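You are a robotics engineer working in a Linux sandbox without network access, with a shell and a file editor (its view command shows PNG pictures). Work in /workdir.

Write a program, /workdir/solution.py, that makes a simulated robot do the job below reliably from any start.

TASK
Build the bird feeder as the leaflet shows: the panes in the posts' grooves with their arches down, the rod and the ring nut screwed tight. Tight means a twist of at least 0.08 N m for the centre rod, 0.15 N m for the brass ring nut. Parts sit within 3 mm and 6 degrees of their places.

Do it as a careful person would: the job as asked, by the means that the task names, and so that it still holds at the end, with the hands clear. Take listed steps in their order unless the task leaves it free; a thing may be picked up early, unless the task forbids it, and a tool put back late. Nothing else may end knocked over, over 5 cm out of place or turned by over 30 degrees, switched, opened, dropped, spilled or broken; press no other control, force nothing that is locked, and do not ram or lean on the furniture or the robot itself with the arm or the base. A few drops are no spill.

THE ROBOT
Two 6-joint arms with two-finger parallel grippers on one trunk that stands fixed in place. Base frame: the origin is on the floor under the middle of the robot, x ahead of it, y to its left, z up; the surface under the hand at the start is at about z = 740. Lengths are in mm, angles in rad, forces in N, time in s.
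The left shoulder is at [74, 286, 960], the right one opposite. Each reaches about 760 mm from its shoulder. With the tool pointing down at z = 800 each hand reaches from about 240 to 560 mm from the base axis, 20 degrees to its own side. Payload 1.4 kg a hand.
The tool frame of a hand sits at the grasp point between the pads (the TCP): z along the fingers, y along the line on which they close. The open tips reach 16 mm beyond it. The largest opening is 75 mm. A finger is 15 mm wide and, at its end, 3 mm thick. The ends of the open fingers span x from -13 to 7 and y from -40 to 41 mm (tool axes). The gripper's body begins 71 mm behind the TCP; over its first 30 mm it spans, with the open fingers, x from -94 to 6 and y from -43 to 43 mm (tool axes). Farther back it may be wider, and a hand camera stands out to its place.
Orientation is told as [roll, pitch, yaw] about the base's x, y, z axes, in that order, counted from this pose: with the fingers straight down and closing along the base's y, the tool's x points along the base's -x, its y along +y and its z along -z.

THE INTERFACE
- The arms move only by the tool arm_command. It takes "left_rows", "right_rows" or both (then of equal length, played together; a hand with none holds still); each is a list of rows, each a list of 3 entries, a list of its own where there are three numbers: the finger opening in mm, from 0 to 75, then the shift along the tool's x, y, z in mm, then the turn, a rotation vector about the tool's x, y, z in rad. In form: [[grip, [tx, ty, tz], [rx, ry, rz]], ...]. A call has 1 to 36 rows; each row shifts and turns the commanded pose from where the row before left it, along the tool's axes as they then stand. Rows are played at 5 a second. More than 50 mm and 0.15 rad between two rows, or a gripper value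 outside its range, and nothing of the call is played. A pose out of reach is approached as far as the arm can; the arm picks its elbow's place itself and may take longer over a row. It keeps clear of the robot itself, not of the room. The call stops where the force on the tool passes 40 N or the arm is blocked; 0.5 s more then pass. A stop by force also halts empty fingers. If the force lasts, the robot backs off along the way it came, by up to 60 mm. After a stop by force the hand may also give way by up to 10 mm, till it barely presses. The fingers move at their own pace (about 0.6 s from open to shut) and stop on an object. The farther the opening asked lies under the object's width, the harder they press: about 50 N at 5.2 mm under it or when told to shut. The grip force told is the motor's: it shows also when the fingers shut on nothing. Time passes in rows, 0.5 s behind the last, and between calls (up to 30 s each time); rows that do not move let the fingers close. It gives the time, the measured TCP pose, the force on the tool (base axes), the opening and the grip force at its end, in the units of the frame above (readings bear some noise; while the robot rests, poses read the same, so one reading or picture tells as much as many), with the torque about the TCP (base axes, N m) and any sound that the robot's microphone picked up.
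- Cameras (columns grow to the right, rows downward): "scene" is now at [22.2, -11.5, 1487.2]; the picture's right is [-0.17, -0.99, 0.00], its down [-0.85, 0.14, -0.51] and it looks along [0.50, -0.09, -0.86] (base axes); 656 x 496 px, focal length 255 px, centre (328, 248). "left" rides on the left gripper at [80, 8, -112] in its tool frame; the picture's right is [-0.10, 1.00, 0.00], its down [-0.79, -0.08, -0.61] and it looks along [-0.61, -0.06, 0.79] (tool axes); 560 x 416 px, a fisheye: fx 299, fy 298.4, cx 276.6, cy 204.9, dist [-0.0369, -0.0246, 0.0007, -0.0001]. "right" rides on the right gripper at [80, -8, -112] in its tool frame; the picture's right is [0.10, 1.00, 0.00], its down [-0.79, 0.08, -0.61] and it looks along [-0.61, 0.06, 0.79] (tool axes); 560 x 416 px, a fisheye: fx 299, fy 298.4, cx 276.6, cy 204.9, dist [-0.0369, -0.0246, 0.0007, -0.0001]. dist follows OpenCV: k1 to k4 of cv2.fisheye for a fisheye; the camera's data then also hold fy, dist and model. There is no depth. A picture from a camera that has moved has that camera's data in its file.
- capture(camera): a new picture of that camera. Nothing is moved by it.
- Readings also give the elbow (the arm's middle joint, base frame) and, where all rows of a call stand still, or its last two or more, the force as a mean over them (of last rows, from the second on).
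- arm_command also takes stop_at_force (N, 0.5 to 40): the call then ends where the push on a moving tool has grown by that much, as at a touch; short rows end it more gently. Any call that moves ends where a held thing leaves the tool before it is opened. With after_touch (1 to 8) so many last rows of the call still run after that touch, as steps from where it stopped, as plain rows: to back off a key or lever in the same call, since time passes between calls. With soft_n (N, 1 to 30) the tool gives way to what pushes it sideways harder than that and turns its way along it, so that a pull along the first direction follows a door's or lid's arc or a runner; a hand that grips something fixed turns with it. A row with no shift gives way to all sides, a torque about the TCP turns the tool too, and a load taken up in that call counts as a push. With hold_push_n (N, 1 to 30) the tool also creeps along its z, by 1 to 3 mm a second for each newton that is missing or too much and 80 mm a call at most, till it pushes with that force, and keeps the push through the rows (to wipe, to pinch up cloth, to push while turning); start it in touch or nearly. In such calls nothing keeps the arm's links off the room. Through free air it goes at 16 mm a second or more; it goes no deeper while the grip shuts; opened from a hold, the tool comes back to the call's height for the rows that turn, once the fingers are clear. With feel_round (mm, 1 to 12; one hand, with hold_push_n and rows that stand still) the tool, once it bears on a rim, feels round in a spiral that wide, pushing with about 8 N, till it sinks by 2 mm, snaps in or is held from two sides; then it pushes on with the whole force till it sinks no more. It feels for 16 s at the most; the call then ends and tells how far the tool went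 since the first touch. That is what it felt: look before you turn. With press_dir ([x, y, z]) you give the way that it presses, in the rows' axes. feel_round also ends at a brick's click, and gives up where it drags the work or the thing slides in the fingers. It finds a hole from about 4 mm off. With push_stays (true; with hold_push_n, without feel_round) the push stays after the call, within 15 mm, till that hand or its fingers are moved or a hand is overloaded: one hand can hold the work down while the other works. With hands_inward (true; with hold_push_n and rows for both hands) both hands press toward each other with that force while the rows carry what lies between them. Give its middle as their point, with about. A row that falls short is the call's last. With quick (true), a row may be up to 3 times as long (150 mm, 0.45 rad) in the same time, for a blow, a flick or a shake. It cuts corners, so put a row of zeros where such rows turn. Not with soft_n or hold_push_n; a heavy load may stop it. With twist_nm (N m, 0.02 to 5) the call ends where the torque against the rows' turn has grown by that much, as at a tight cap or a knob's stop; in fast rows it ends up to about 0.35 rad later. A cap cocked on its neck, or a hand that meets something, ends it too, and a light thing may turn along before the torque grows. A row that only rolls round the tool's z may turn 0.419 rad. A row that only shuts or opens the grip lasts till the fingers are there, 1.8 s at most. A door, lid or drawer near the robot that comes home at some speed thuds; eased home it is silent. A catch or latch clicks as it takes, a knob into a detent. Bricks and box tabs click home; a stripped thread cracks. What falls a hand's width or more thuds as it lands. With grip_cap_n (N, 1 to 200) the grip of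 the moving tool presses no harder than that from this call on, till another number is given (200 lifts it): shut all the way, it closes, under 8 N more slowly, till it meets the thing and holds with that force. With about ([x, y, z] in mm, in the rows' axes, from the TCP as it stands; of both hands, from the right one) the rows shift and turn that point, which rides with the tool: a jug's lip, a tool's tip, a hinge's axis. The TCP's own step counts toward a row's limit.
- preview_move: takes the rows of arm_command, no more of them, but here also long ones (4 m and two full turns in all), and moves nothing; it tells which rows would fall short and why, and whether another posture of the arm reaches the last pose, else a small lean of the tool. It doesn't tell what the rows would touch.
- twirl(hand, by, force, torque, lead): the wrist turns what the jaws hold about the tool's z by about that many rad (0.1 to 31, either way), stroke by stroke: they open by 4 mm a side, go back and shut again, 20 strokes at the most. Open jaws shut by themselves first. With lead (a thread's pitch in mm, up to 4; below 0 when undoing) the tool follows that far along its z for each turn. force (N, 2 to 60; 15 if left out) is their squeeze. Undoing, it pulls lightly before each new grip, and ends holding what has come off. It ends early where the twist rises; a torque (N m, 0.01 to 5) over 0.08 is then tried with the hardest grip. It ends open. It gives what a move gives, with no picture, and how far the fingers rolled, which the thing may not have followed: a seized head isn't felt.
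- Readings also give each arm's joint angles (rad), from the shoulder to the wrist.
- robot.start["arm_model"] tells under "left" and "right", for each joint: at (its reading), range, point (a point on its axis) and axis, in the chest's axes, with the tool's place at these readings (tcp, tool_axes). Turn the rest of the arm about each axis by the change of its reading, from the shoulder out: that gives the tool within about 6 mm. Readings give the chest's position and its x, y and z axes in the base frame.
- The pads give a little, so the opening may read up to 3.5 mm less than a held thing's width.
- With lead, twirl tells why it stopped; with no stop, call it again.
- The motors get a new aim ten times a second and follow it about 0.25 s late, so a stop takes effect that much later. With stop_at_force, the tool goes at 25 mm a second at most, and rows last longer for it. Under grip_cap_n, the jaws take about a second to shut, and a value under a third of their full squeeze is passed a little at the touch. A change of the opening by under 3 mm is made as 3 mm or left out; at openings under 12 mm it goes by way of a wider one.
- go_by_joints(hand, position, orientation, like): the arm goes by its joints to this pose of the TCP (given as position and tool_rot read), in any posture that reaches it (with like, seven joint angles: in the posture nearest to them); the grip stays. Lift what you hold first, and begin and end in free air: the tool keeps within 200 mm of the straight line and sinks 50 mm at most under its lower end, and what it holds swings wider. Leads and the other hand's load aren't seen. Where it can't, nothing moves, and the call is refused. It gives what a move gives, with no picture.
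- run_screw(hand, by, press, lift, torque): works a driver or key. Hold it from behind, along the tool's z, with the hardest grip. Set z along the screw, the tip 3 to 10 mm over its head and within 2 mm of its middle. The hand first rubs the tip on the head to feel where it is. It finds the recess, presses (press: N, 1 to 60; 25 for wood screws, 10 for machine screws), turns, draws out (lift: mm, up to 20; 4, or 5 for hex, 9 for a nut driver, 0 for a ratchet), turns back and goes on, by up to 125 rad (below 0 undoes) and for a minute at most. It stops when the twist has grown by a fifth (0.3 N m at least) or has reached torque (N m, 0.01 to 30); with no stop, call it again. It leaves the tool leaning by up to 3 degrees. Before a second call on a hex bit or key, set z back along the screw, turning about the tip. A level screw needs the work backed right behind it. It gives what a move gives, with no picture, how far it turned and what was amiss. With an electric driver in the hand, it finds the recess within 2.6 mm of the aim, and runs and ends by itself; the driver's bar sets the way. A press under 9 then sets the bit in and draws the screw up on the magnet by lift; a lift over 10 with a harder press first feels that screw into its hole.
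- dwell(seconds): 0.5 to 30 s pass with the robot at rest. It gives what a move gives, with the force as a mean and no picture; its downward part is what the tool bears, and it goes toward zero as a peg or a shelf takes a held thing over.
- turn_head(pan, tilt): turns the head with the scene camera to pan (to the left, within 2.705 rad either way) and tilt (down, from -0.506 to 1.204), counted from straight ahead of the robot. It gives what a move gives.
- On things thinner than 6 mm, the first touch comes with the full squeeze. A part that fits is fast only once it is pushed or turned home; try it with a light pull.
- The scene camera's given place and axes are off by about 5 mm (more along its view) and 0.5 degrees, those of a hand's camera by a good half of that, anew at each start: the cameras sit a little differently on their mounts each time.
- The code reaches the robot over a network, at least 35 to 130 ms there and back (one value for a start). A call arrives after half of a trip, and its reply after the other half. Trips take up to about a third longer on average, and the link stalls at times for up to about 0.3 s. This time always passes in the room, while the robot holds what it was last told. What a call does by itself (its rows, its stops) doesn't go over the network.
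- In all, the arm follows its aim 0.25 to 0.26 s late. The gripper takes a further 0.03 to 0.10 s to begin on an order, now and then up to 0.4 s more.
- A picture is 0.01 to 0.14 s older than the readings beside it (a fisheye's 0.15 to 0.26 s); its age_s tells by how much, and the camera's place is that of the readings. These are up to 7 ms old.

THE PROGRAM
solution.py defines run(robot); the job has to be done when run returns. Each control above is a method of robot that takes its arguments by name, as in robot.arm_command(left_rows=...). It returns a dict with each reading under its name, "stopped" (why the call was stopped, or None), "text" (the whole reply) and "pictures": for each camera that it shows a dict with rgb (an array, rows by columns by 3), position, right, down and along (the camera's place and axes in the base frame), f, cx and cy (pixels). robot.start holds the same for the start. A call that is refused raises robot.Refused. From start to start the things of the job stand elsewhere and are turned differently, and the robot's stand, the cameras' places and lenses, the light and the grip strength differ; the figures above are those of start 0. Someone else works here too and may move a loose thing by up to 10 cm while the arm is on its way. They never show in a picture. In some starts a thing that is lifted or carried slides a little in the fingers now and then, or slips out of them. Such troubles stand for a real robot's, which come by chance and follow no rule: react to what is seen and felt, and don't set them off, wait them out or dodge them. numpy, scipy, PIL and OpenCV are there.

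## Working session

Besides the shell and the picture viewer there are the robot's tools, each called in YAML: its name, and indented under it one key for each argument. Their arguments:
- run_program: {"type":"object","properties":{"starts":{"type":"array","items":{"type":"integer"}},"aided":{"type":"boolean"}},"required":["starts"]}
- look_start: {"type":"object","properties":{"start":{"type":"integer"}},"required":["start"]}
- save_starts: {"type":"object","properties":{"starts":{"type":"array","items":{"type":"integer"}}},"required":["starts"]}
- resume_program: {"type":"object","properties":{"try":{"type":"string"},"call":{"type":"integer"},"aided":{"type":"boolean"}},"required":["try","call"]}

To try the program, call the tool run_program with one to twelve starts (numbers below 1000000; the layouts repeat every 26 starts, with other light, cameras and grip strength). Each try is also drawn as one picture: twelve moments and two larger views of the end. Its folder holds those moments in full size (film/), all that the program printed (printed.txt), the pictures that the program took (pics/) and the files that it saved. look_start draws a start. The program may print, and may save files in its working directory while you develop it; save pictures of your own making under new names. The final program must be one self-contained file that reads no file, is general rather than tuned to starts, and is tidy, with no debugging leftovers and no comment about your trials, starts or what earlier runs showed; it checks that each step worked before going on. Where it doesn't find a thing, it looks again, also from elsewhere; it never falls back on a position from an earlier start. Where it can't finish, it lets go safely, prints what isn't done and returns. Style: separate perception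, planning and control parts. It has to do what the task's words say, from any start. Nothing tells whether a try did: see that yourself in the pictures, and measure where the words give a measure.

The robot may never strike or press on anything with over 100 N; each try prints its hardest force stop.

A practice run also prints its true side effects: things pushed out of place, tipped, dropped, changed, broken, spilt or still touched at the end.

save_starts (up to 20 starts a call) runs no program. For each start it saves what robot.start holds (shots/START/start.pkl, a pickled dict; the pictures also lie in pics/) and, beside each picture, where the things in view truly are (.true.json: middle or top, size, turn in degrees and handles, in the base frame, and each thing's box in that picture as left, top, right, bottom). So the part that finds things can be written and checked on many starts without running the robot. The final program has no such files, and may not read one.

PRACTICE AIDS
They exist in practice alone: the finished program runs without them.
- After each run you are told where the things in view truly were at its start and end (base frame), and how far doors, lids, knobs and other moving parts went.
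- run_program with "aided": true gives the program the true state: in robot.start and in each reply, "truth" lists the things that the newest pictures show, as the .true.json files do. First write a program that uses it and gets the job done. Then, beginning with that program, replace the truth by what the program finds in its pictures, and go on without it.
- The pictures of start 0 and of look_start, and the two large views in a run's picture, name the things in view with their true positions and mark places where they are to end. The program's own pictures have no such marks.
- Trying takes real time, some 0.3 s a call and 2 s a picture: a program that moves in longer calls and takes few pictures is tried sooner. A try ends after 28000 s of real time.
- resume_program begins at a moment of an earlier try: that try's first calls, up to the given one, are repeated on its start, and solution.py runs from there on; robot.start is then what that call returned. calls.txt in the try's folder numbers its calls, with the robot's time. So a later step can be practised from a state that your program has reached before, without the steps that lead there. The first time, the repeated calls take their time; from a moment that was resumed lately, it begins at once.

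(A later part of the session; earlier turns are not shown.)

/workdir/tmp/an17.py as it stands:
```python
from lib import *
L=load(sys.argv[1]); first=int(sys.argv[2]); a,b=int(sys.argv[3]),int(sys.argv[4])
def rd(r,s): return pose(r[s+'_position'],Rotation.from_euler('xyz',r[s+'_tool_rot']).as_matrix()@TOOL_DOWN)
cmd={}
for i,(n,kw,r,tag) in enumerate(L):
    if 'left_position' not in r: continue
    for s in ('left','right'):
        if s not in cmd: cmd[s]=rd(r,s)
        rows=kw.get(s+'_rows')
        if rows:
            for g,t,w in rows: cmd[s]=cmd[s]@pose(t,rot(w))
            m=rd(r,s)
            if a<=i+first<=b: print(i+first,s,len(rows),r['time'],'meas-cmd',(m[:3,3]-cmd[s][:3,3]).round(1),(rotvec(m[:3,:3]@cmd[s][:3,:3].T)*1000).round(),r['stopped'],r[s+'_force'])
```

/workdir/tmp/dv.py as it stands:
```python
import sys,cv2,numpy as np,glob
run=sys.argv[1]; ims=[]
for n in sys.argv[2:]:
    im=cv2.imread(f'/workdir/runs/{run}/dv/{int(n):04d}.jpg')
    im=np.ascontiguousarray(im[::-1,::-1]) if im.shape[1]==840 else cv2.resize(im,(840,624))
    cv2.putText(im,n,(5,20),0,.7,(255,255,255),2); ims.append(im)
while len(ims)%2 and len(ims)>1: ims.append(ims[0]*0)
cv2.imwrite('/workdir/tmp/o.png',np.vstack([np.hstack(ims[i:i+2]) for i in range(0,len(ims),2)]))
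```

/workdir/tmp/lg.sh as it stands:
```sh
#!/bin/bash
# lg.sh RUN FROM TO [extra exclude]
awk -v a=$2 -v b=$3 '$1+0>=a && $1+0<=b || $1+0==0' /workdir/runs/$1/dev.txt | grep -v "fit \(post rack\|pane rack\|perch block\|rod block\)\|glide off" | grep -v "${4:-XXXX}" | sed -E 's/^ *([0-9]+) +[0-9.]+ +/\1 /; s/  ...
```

```bash
cd /workdir; tmp/lg.sh 022_start0 725 1200 " fit\|sight\|grip" | grep -v "^ " | awk '!/-> None/ || NR%1==0' | cut -c1-110 | head -230
```

```text
725 install perch
725 bring perch ([0 83 39])
725 take left[7 14 20]z[-0.31 -0.95 0 ] perch
726 close_on left[7 14 20]z[-0.31 -0.95 0 ] perch
733 hand_over left [0.82 0.64 1.55 -0.68 1.66 0.58] right[-18 -3 30]z[0 0.31 -0.95]
734 close_on right[-18 -3 30]z[0 0.31 -0.95] perch
739 let_go left 11.50
742 approach
746 -> None h 25.0 err[0.4 -0.28][2 -6 3] bias[0 0 0]
746 descend 28.50
746 -> None h 25.0 err[0.4 -0.28][2 -6 3] bias[0 0 0]
746 align 13.50 [0 0]
749 -> None h 15.0 err[0.19 0.12][-10 -70 -12] bias[-0.9 0.6 -0.2]
749 -> None h 15.0 err[0.19 0.12][-10 -70 -12] bias[-0.9 0.6 -0.2]
749 probe 11.00
752 -> True h 3.1 err[0.3 0.06][3 -7 -1] bias[-0.9 0.6 -0.2]
752 descend 0.00
753 -> None h 0.4 err[-0.01 0.15][4 -5 -1] bias[-0.9 0.5 -0.2]
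754 leave
754 let_go right 11.50
757 -> None h -0.1 err[0.01 -0.34][-4 -2 5] bias[-0.9 0.5 -0.2]
757 CHECKPOINT perch
757 install perch
757 bring perch ([-113 0 39])
757 find perch right
759 take right[35 15 -2]z[0 -0.8 0.6] perch
759 close_on right[35 15 -2]z[0 -0.8 0.6] perch
766 hand_over right [0.26 0.49 1.82 0.05 0.51 -1.11] left[1 -0 31]z[-0.2 0 -0.98]
767 close_on left[1 -0 31]z[-0.2 0 -0.98] perch
772 let_go right 9.50
775 approach
780 -> None h 29.1 err[0.62 1.1 ][2 -28 2] bias[0 0 0]
780 descend 28.50
780 -> None h 29.1 err[0.62 1.1 ][2 -28 2] bias[0 0 0]
780 align 13.50 [0 0]
787 -> None h 13.0 err[-0.47 -1.23][-13 -1 10] bias[-0.7 -0.5 0.5]
791 -> None h 13.5 err[-1.48 0.86][7 -1 2] bias[-0.5 -0.3 -0.1]
795 -> None h 12.9 err[0.39 0.17][-1 -5 -2] bias[-0.3 -0.4 0.1]
795 -> None h 12.9 err[0.39 0.17][-1 -5 -2] bias[-0.3 -0.4 0.1]
795 probe 11.00
798 -> True h 4.5 err[0.26 1.6 ][3 -3 -2] bias[-0.3 -0.4 0.1]
798 descend 0.00
799 -> None h 3.4 err[0.01 1.47][3 -4 -1] bias[-0.3 -1.3 0.1]
800 leave
800 let_go left 11.90
804 -> None h -0.2 err[0 0.02][1 -0 8] bias[-0.3 -1.3 0.1]
804 CHECKPOINT perch
804 install perch
804 bring perch ([-0 -83 39])
804 find perch right
807 take right[35 14 -4]z[-0 -0.7 0.72] perch
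807 close_on right[35 14 -4]z[-0 -0.7 0.72] perch
814 hand_over right [0.8 0.64 1.45 0 0.97 0.83] left[6 -5 29]z[-0.72 0.35 -0.6 ]
815 close_on left[6 -5 29]z[-0.72 0.35 -0.6 ] perch
820 let_go right 9.80
823 approach
828 -> None h 26.6 err[1.02 -4.01][5 -6 9] bias[0 0 0]
828 descend 28.50
828 -> None h 26.6 err[1.02 -4.01][5 -6 9] bias[0 0 0]
828 align 13.50 [0 0]
833 -> None h 13.7 err[0.06 -0.34][-1 -1 -4] bias[-0.9 -2.2 2.4]
833 -> None h 13.7 err[0.06 -0.34][-1 -1 -4] bias[-0.9 -2.2 2.4]
833 probe 11.00
836 -> True h 3.5 err[0.09 0.25][1 -1 -4] bias[-0.9 -2.2 2.4]
836 descend 0.00
837 -> None h 0.1 err[0.42 0.77][3 -1 -3] bias[-1.1 -2.7 2.4]
838 leave
838 let_go left 11.50
842 -> None h 0.1 err[0.21 0.39][-1 -0 -1] bias[-1.1 -2.7 2.4]
842 CHECKPOINT perch
842 install roof
842 bring roof ([0 0 137])
842 take left[-5 -2 59]z[0.52 0.22 -0.83] roof
843 close_on left[-5 -2 59]z[0.52 0.22 -0.83] roof
850 approach
854 -> None h 85.6 err[-5.74 -6.45][-17 29 9] bias[0 0 0]
854 descend 74.50
855 -> None h 71.6 err[0.16 -1.73][-5 10 -4] bias[-0.1 1 0 ]
855 align 59.50 [0 0]
862 -> None h 58.7 err[-0.95 -1.12][-3 -2 6] bias[0.4 1.8 6 ]
862 -> None h 58.7 err[-0.95 -1.12][-3 -2 6] bias[0.4 1.8 6 ]
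862 probe 57.00
864 -> False h 56.8 err[0.01 0.42][-0 -5 3] bias[0.4 1.8 6 ]
864 align 59.50 [0 0]
867 -> None h 59.9 err[0.31 0.14][3 1 1] bias[0.4 1.8 6 ]
867 -> None h 59.9 err[0.31 0.14][3 1 1] bias[0.4 1.8 6 ]
867 probe 57.00
869 -> False h 57.6 err[1.26 0.94][9 -6 0] bias[0.4 1.8 6 ]
869 align 59.50 [0 1.3]
873 -> None h 59.3 err[0.18 -0.01][-2 2 4] bias[0.1 2.7 5.1]
876 -> None h 59.6 err[0.51 -0.53][-5 -3 -1] bias[-0 3.5 5.2]
883 -> None h 59.7 err[0.14 -1.06][2 2 -1] bias[-0.4 6 5.5]
884 -> None h 79.0 err[4.27 3.59][34 -36 -5] bias[-2.9 4.3 -6 ]
884 probe 57.00
885 -> False h 77.6 err[8.61 5.94][40 -50 -3] bias[-2.9 4.3 -6 ]
885 align 59.50 [0 -1.3]
894 -> None h 60.0 err[4.05 -1.75][-2 -2 -2] bias[-6 -2.7 -0.8]
894 probe 57.00
896 -> False h 57.9 err[4.74 -1.63][3 -5 -1] bias[-6 -2.7 -0.8]
896 align 59.50 [1.3 0 ]
905 -> None h 58.1 err[3.88 0.42][-2 -3 -3] bias[-6 -1.5 -0.2]
905 probe 57.00
907 -> False h 57.8 err[4.97 -0.12][4 -7 5] bias[-6 -1.5 -0.2]
907 align 59.50 [-1.3 0 ]
916 -> None h 58.8 err[3.88 -0.49][0 3 -1] bias[-6 -1.4 1.2]
916 probe 57.00
918 -> False h 57.9 err[4.41 -0.5 ][5 -2 0] bias[-6 -1.4 1.2]
918 align 59.50 [0 0]
927 -> None h 57.9 err[3.53 0.11][-2 -1 -1] bias[-6 -0.3 2.6]
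927 probe 57.00
929 -> False h 57.8 err[4.17 0.06][4 -5 -0] bias[-6 -0.3 2.6]
929 align 59.50 [1.3 1.3]
938 -> None h 58.2 err[3.87 0.85][1 -0 -0] bias[-6 3.6 3.5]
938 probe 57.00
940 -> False h 57.9 err[4.05 1.22][1 -1 1] bias[-6 3.6 3.5]
940 align 59.50 [-1.3 -1.3]
949 -> None h 59.5 err[3.6 -1.89][-2 4 -6] bias[-6 -1.5 1.1]
949 probe 57.00
951 -> False h 57.8 err[3.8 -1.24][5 -3 6] bias[-6 -1.5 1.1]
951 align 59.50 [1.3 -1.3]
960 -> None h 60.2 err[3.19 -1.4 ][3 -3 1] bias[-6 -0.4 2.7]
960 probe 57.00
962 -> False h 58.0 err[3.73 -1.06][6 -1 -3] bias[-6 -0.4 2.7]
962 align 59.50 [-1.3 1.3]
971 -> None h 60.4 err[3.23 0.5 ][-4 4 -2] bias[-6 5.5 4 ]
971 probe 57.00
973 -> False h 57.9 err[3.55 0.95][3 -2 -1] bias[-6 5.5 4 ]
973 align 59.50 [0 2.6]
982 -> None h 58.8 err[3.13 0.9 ][-3 4 -2] bias[-6 6 5]
982 probe 57.00
984 -> False h 57.7 err[3.32 1.13][3 -3 5] bias[-6 6 5]
984 align 59.50 [0 -2.6]
993 -> None h 58.2 err[3.52 -2.68][-0 3 2] bias[-6 -1.6 3.9]
993 probe 57.00
994 -> False h 58.1 err[3.66 -2.81][6 -2 1] bias[-6 -1.6 3.9]
995 TROUBLE the roof doesn't go in
995 install roof
995 bring roof ([0 0 137])
995 approach
1000 -> None h 91.1 err[-4.21 -4.76][-63 137 -7] bias[0 0 0]
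1000 descend 74.50
1001 -> None h 70.8 err[-1.17 -1.4 ][2 12 -2] bias[0.7 0.8 0 ]
1001 align 59.50 [0 0]
1005 -> None h 58.4 err[-0.08 1.17][1 -0 6] bias[1 2.1 2.6]
1008 -> None h 59.2 err[-1.01 -0.64][1 2 4] bias[1.1 1.4 3.3]
1008 -> None h 59.2 err[-1.01 -0.64][1 2 4] bias[1.1 1.4 3.3]
1008 probe 57.00
1011 -> True h 46.8 err[-1.33 1.55][12 5 0] bias[1.1 1.4 3.3]
1011 descend 10.50
1013 -> None h 9.5 err[-0.8 1.25][7 1 1] bias[1.8 -0.3 3.3]
1013 probe 8.00
1016 -> True h 0.8 err[-0.35 1.34][10 1 1] bias[1.8 -0.3 3.3]
1016 descend 0.00
1016 -> None h 0.8 err[-0.35 1.34][10 1 1] bias[1.8 -0.3 3.3]
1017 leave
1017 let_go left 26.50
1021 -> None h 0.4 err[-0.47 0.72][-1 3 -4] bias[1.8 -0.3 3.3]
1021 CHECKPOINT roof
1021 install washer
1021 bring washer ([0 0 190.5])
1021 find washer left
1024 take left[-4 1 20]z[0.46 -0.12 -0.88] washer
1024 close_on left[-4 1 20]z[0.46 -0.12 -0.88] washer
1031 approach
1035 -> None h 36.8 err[-1.06 7.33][-2 17 26] bias[0 0 0]
1035 descend 38.00
1035 -> None h 36.8 err[-1.06 7.33][-2 17 26] bias[0 0 0]
1035 align 23.00 [0 0]
1040 -> None h 23.3 err[-0.73 -4.12][-2 0 -16] bias[0.1 0.4 1.1]
1045 -> None h 22.7 err[-0.61 -0.15][1 1 0] bias[0.5 1.2 1.8]
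1045 -> None h 22.7 err[-0.61 -0.15][1 1 0] bias[0.5 1.2 1.8]
1045 probe 20.50
1048 -> True h 15.3 err[-0.68 0.48][4 -4 1] bias[0.5 1.2 1.8]
1048 descend 0.00
1049 -> None h 1.7 err[-0.02 0.52][4 -7 2] bias[0.5 0.8 1.8]
1050 leave
1050 let_go left 32.60
1054 -> None h 1.1 err[0.68 -0.42][-1 -4 -0] bias[0.5 0.8 1.8]
1054 CHECKPOINT washer
1054 install nut
1054 bring nut ([0 0 200])
1054 find nut left
1057 rake nut
1064 find nut left
1066 take left[0 8 18]z[0 -0.84 -0.54] nut
1066 close_on left[0 8 18]z[0 -0.84 -0.54] nut
1068 TROUBLE the nut wasn't seen in front of the fingers
1068 install nut
1068 bring nut ([0 0 200])
1068 find nut left
1070 take left[0 10 10]z[0 -1 0.03] nut
1070 close_on left[0 10 10]z[0 -1 0.03] nut
1077 hand_over left [0.15 0.53 2.14 -0.96 0.66 -0.82] right[-3 0 38]z[0.39 0 -0.92]
1078 close_on right[-3 0 38]z[0.39 0 -0.92] nut
1083 let_go left 26.20
1086 approach
1091 -> None h 19.2 err[-4.22 2.21][10 -0 -12] bias[0 0 0]
1091 descend 28.50
1091 -> None h 19.2 err[-4.22 2.21][10 -0 -12] bias[0 0 0]
1091 align 13.50 [0 0]
1098 -> None h 13.9 err[0.15 -0.3 ][-6 3 -2] bias[-1.4 0.4 -0.2]
1098 -> None h 13.9 err[0.15 -0.3 ][-6 3 -2] bias[-1.4 0.4 -0.2]
1098 probe 11.00
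1100 -> True h 8.4 err[-0.08 0.23][0 3 -3] bias[-1.4 0.4 -0.2]
1100 descend 6.00
1101 -> None h 7.6 err[0.01 0.07][-1 2 -3] bias[-1.4 0.3 -0.2]
1101 start [-0.1 -0.6 207.6]
1104 let_go right 5.40
1105 TROUBLE out of the right arm's reach
1105 install nut
1105 tighten
1105 TROUBLE out of the right arm's reach
1105 Traceback (most recent call last):
<run_path>.Trouble: out of the right arm's reach
```

View /workdir/runs/022_start0/film.png

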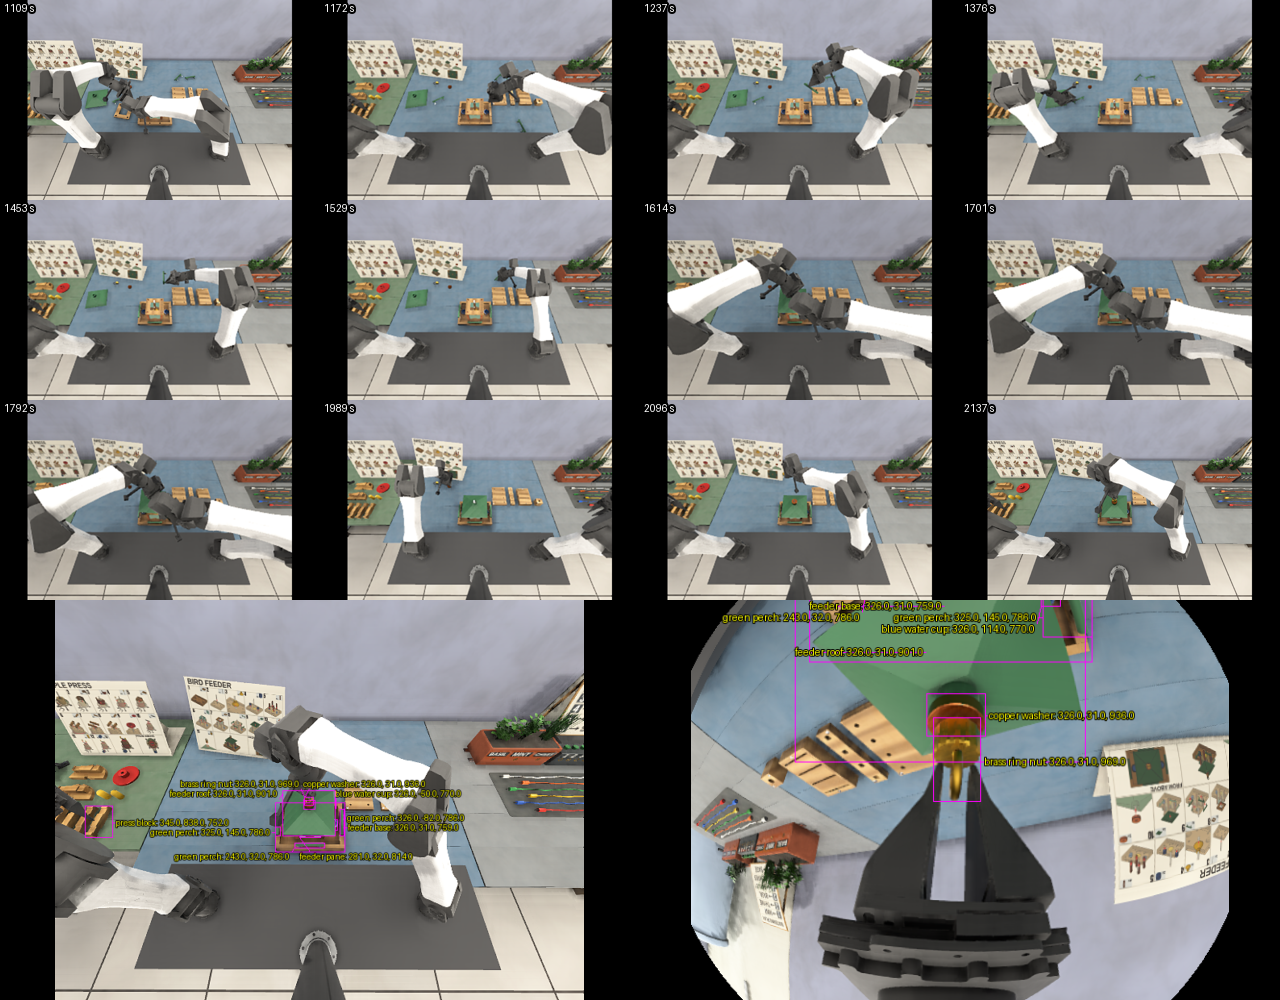

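```bash
cd /workdir; tmp/lg.sh 022_start0 849 896 "grip" | grep "roof\|rod\|->" | cut -c1-110; python3 tmp/dv.py 022_start0 861 862 893 894
```

```text
850 fit roof L n120 sh0.89 su1 d[-0.2 -0.4 0 ][2 -3 -3]
852 fit roof L n122 sh0.94 su20 d[-1 -0.1 0.3][-2 0 3]
852 fit+ roof L n122 sh0.95 su1 d[-1.3 -0.2 0.4][-2 1 4]
854 fit roof R n100 sh0.91 su2 d[0.6 -0.9 -0.1][2 -0 -4]
854 fit rod R n41 sh0.83 su1 d[-0.2 -0.4 -0 ][11 7 -0]
854 -> None h 85.6 err[-5.74 -6.45][-17 29 9] bias[0 0 0]
855 -> None h 71.6 err[0.16 -1.73][-5 10 -4] bias[-0.1 1 0 ]
861 fit roof L n122 sh0.95 su3 d[-0.1 -0 0.1][-1 0 5]
862 fit roof R n99 sh0.94 su2 d[-0.8 0.1 -0.3][0 0 0]
862 fit rod R n17 sh0.74 su0 d[0 -0.2 -0 ][7 3 -0]
862 -> None h 58.7 err[-0.95 -1.12][-3 -2 6] bias[0.4 1.8 6 ]
862 -> None h 58.7 err[-0.95 -1.12][-3 -2 6] bias[0.4 1.8 6 ]
864 -> False h 56.8 err[0.01 0.42][-0 -5 3] bias[0.4 1.8 6 ]
866 fit roof L n122 sh0.95 su0 d[0 0 0][0 -0 2]
867 fit roof R n104 sh0.90 su1 d[-0.4 0.4 -0.1][0 1 -2]
867 fit rod R n19 sh0.76 su0 d[0.1 -0.1 -0 ][6 1 -0]
867 -> None h 59.9 err[0.31 0.14][3 1 1] bias[0.4 1.8 6 ]
867 -> None h 59.9 err[0.31 0.14][3 1 1] bias[0.4 1.8 6 ]
869 -> False h 57.6 err[1.26 0.94][9 -6 0] bias[0.4 1.8 6 ]
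872 fit roof L n122 sh0.95 su0 d[0 0 0][-1 0 1]
873 fit roof R n105 sh0.93 su1 d[-0.4 -0 -0.1][1 0 -1]
873 fit rod R n20 sh0.77 su0 d[0.2 -0.1 -0 ][5 1 -0]
873 -> None h 59.3 err[0.18 -0.01][-2 2 4] bias[0.1 2.7 5.1]
875 fit roof L n122 sh0.95 su0 d[0 0 -0][-0 0 0]
876 fit roof R n105 sh0.90 su2 d[0.4 -0.2 -0 ][1 0 -1]
876 fit rod R n21 sh0.78 su0 d[0.1 -0.1 -0 ][4 1 -0]
876 -> None h 59.6 err[0.51 -0.53][-5 -3 -1] bias[-0 3.5 5.2]
882 fit roof L n122 sh0.95 su0 d[-0 -0 -0][-0 -0 1]
883 fit roof R n102 sh0.89 su1 d[-0 -0.5 -0.1][-0 1 -0]
883 fit rod R n20 sh0.77 su1 d[0.2 -0 -0 ][3 1 -0]
883 -> None h 59.7 err[0.14 -1.06][2 2 -1] bias[-0.4 6 5.5]
884 -> None h 79.0 err[4.27 3.59][34 -36 -5] bias[-2.9 4.3 -6 ]
885 -> False h 77.6 err[8.61 5.94][40 -50 -3] bias[-2.9 4.3 -6 ]
894 -> None h 60.0 err[4.05 -1.75][-2 -2 -2] bias[-6 -2.7 -0.8]
896 -> False h 57.9 err[4.74 -1.63][3 -5 -1] bias[-6 -2.7 -0.8][ WARN:0@0.022] global loadsave.cpp:275 findDecoder imread_('/workdir/runs/022_start0/dv/0893.jpg'): can't open/read file: check file path/integrity
Traceback (most recent call last):
  File "/workdir/tmp/dv.py", line 5, in <module>
    im=np.ascontiguousarray(im[::-1,::-1]) if im.shape[1]==840 else cv2.resize(im,(840,624))
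                                              ^^^^^^^^
AttributeError: 'NoneType' object has no attribute 'shape'
```

View /workdir/tmp/o.png

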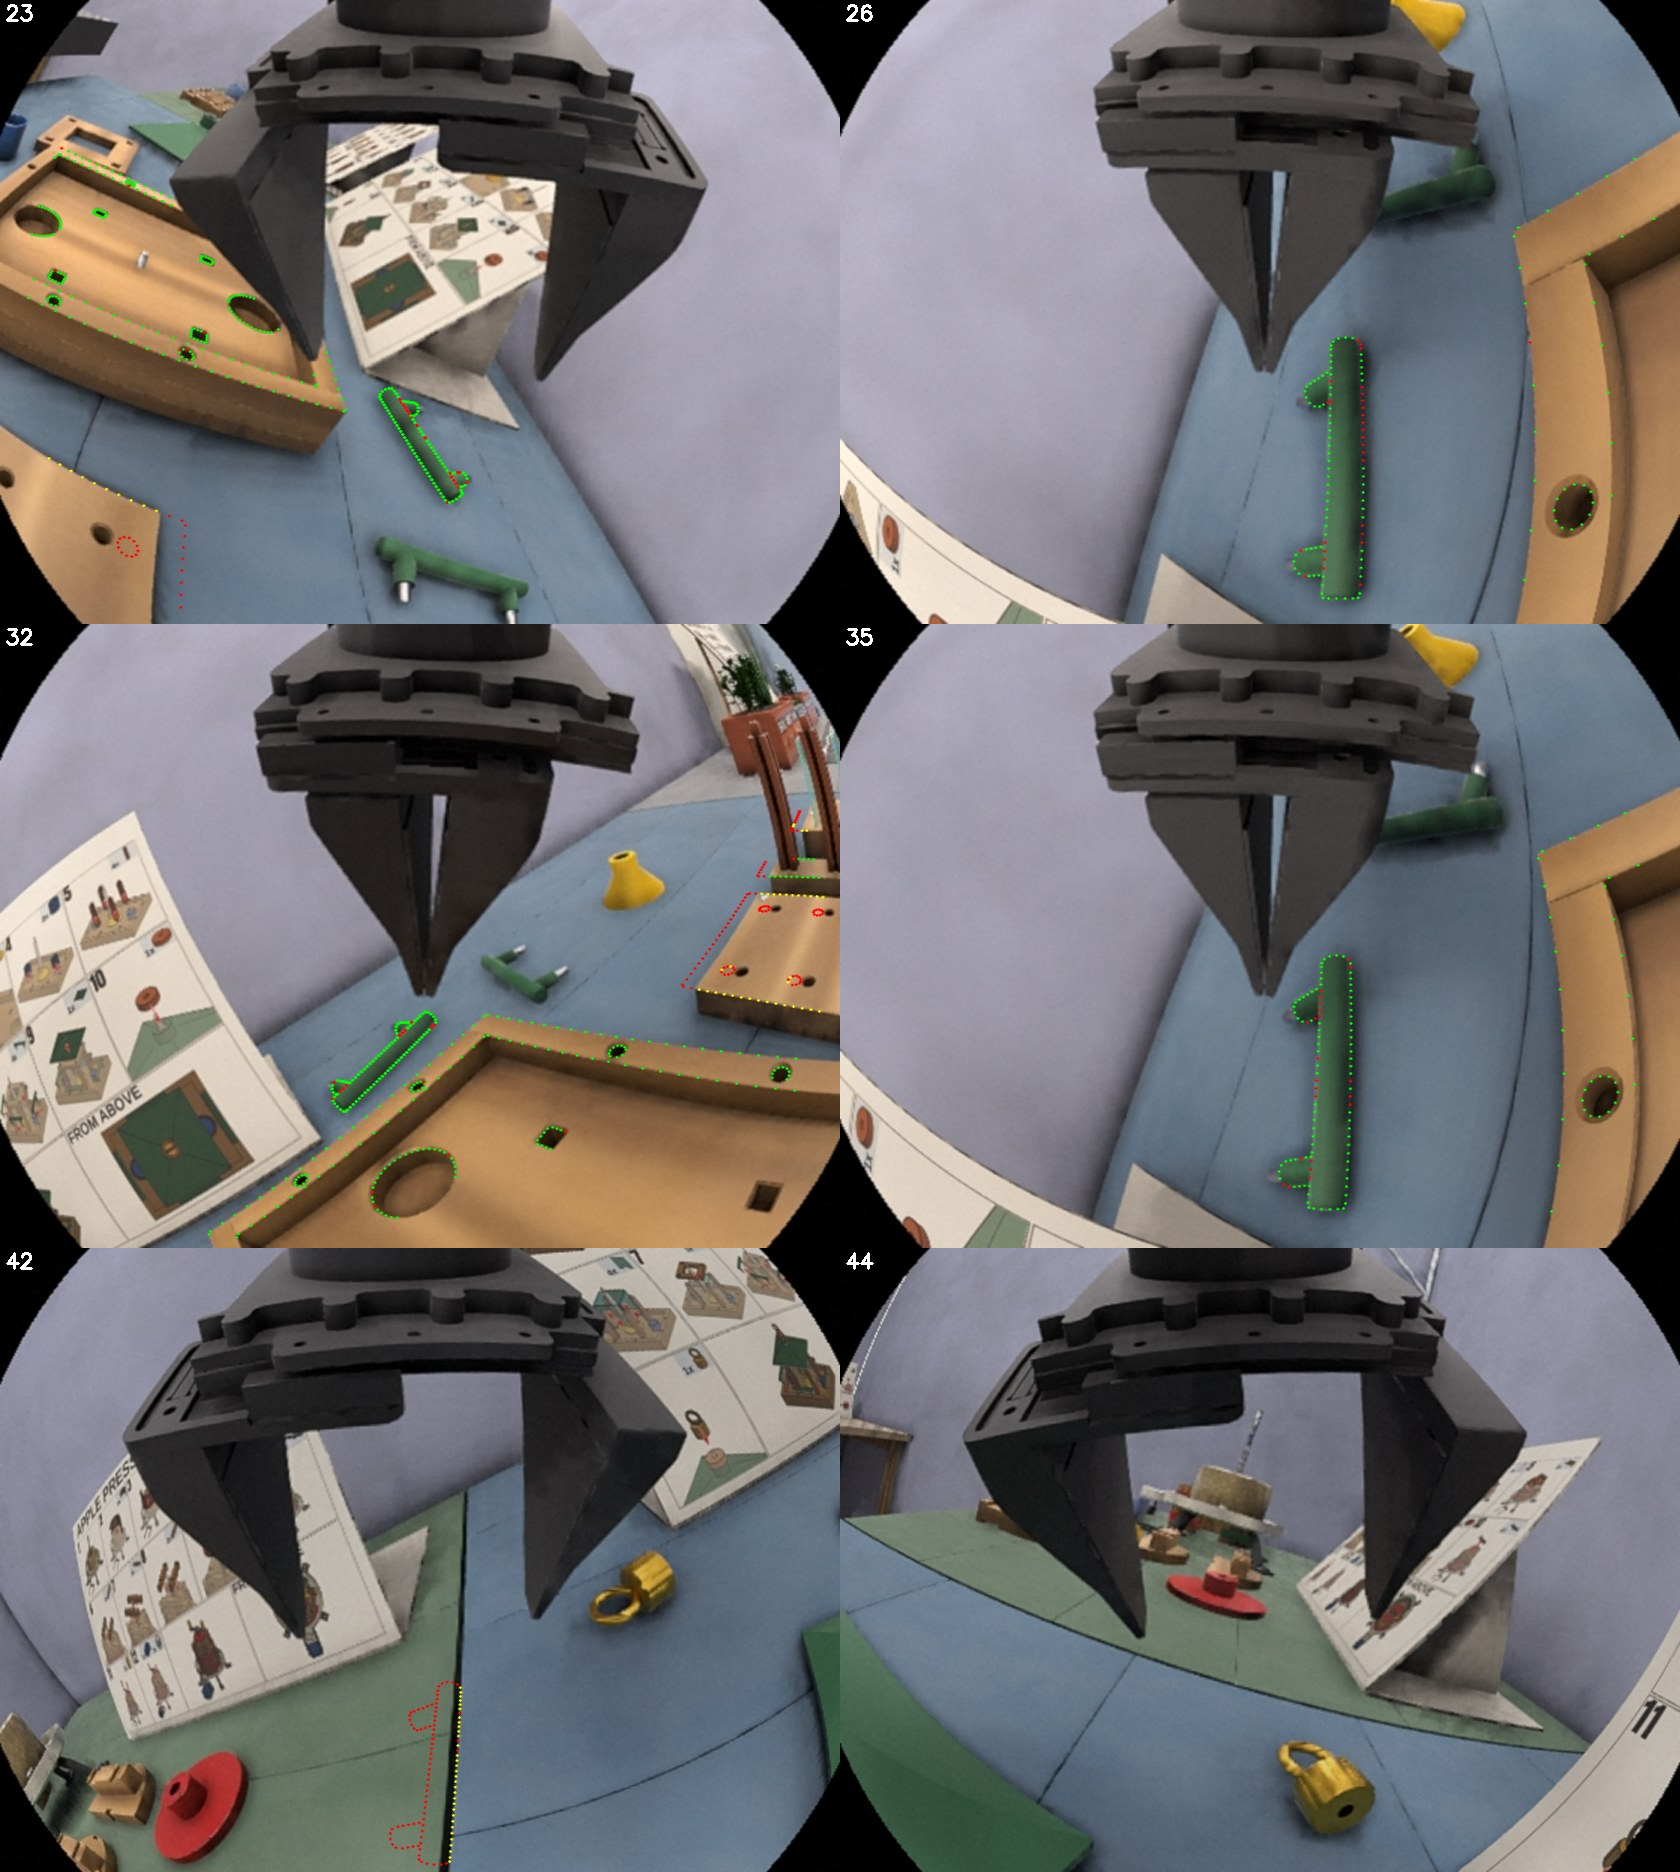

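```bash
cd /workdir; cat > tmp/dv.py <<'E'
import sys,cv2,numpy as np,glob,os
run=sys.argv[1]; ims=[]
have=sorted(int(os.path.basename(f)[:4]) for f in glob.glob(f'/workdir/runs/{run}/dv/*.jpg'))
for n in sys.argv[2:]:
    n=min(have,key=lambda k:abs(k-int(n)-.1))
    im=cv2.imread(f'/workdir/runs/{run}/dv/{n:04d}.jpg')
    im=np.ascontiguousarray(im[::-1,::-1]) if im.shape[1]==840 else cv2.resize(im,(840,624))
    cv2.putText(im,str(n),(5,20),0,.7,(255,255,255),2); ims.append(im)
while len(ims)%2 and len(ims)>1: ims.append(ims[0]*0)
im=np.vstack([np.hstack(ims[i:i+2]) for i in range(0,len(ims),2)])
if len(ims)>2: im=cv2.resize(im,None,fx=.75,fy=.75,interpolation=cv2.INTER_AREA)
cv2.imwrite('/workdir/tmp/o.png',im)
E
python3 tmp/dv.py 022_start0 861 862; tmp/lg.sh 022_start0 855 862 | cut -c1-110; cd tmp; python3 an17.py 022_start0 725 848 868;  python3 an17.py 022_start0 725 1000 1017
```

```text
855 -> None h 71.6 err[0.16 -1.73][-5 10 -4] bias[-0.1 1 0 ]
855 align 59.50 [0 0]
860 sight
861 fit roof L n122 sh0.95 su3 d[-0.1 -0 0.1][-1 0 5]
862 fit roof R n99 sh0.94 su2 d[-0.8 0.1 -0.3][0 0 0]
862 fit rod R n17 sh0.74 su0 d[0 -0.2 -0 ][7 3 -0]
862 -> None h 58.7 err[-0.95 -1.12][-3 -2 6] bias[0.4 1.8 6 ]
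862 -> None h 58.7 err[-0.95 -1.12][-3 -2 6] bias[0.4 1.8 6 ]
862 probe 57.00
 File "solution.py", line 2831, in run
 try: script(job,resumed)
 ~~~~~~^^^^^^^^^^^^^
 File "solution.py", line 2840, in script
 while job.world.free_seats(kind): job.insist(job.install,kind)
 ~~~~~~~~~~^^^^^^^^^^^^^^^^^^
 File "solution.py", line 2791, in insist
 _insist(self,action,*a); save(self,a[0].name if a else 'step')
 ~~~~~~~^^^^^^^^^^^^^^^^
 File "solution.py", line 2598, in insist
 return action(*arguments)
 File "solution.py", line 2744, in g
 try: r=f(self,*a,**k)
 ~^^^^^^^^^^^^^
 File "solution.py", line 2699, in install
 screwer.tighten()
 ~~~~~~~~~~~~~~~^^
 File "solution.py", line 2744, in g
 try: r=f(self,*a,**k)
 ~^^^^^^^^^^^^^
 File "solution.py", line 2562, in tighten
 self.driver.go(arm, posture_for(arm, thing.world() @ hold.grasp @ shift(0, 0, -BACK_OFF)))
 ~~~~~~~~~~~^^^^^^^^^^^^^^^^^^^^^^^^^^^^^^^^^^^^^^^^^^^^^^^^^^^^^^^^^^
 File "solution.py", line 2172, in posture_for
 raise Trouble("out of the %s arm's reach" % arm.name)
<run_path>.Trouble: out of the right arm's reach

848 left 1 1602.1 meas-cmd [ 1.8 -0.5  1.7] [ -8. -12.  -2.] None [-0.4, -0.4, -0.5]
849 left 3 1603.4 meas-cmd [ -8.6  -5.4 -10.7] [-27.  29.  -3.] None [1.1, 0.6, -2.1]
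851 left 22 1608.8 meas-cmd [-4.9  5.4 -2.6] [16. 13.  4.] None [-1.1, 0.0, -1.3]
853 right 22 1614.3 meas-cmd [-0.4  1.1 -1.1] [-5. -1.  3.] None [-0.6, -0.8, -0.9]
855 left 3 1615.9 meas-cmd [-4.6  5.  -3.7] [21. 14.  1.] None [1.0, -0.5, -1.4]
856 left 10 1618.5 meas-cmd [-3.6  4.2  0.4] [15. 15.  2.] None [0.6, 0.5, -2.9]
857 left 10 1621.2 meas-cmd [-4.   3.9 -2.8] [13. 16.  1.] None [0.8, -1.2, -0.8]
858 left 10 1623.9 meas-cmd [-4.1  5.4 -2.7] [21. 16.  3.] None [2.3, -1.1, -2.6]
859 left 10 1626.7 meas-cmd [-4.3  6.1 -3.9] [20. 21.  0.] None [0.8, -0.5, -1.0]
860 left 10 1629.3 meas-cmd [-3.9  6.4 -3.7] [16. 22.  3.] None [1.3, 0.4, -1.6]
863 left 2 1631.0 meas-cmd [-3.4  6.1 -1.3] [17. 19.  6.] None [0.7, 0.3, -1.4]
864 left 2 1632.0 meas-cmd [-3.7  6.1  0.8] [14. 20.  4.] None [0.2, -0.5, -0.1]
865 left 10 1634.7 meas-cmd [-3.6  5.3 -2.5] [18. 18.  0.] None [0.6, 1.2, -1.6]
868 left 2 1636.3 meas-cmd [-3.4  4.8 -0.9] [18. 14.  2.] None [1.2, -0.1, -0.3]
1001 left 5 1943.5 meas-cmd [-5.  -0.2 -6.3] [ 9. 30.  1.] None [1.2, -1.2, -1.7]
1002 left 10 1946.2 meas-cmd [-5.  -0.7 -5.5] [ 7. 28. -1.] None [0.8, -1.4, -1.2]
1003 left 10 1948.9 meas-cmd [-5.6 -0.1 -6.1] [11. 26.  5.] None [1.3, -1.0, -1.2]
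1006 left 10 1952.1 meas-cmd [-5.7 -0.6 -6.4] [10. 27.  8.] None [0.8, -1.0, -1.5]
1009 left 2 1953.8 meas-cmd [-6.5  1.6 -4.6] [11. 25.  6.] None [0.3, -0.8, -1.7]
1010 left 2 1954.9 meas-cmd [-6.7  1.3 -3.8] [11. 25.  4.] None [-0.6, -0.5, -1.4]
1011 left 2 1955.9 meas-cmd [-6.4  1.4 -6. ] [13. 25.  6.] None [0.1, -0.5, -2.0]
1012 left 7 1958.0 meas-cmd [-6.   1.6 -2.7] [ 7. 21.  4.] None [-0.5, -0.3, -2.2]
1013 left 2 1959.0 meas-cmd [-6.7  2.1 -3.4] [ 9. 21.  6.] None [-0.2, 0.6, -1.7]
1014 left 2 1960.1 meas-cmd [-7.2  2.6 -3.5] [10. 23.  3.] None [-0.1, 1.6, -1.0]
1015 left 2 1961.2 meas-cmd [-6.9  3.  -3. ] [10. 23.  5.] None [0.0, -0.1, -0.8]
1016 left 2 1962.2 meas-cmd [-6.8  2.8 -3.1] [10. 21.  5.] None [-1.0, 0.7, -0.1]
1017 left 2 1963.3 meas-cmd [-6.3  3.1  0.6] [10. 19.  6.] None [-0.8, -0.1, 2.4]
```

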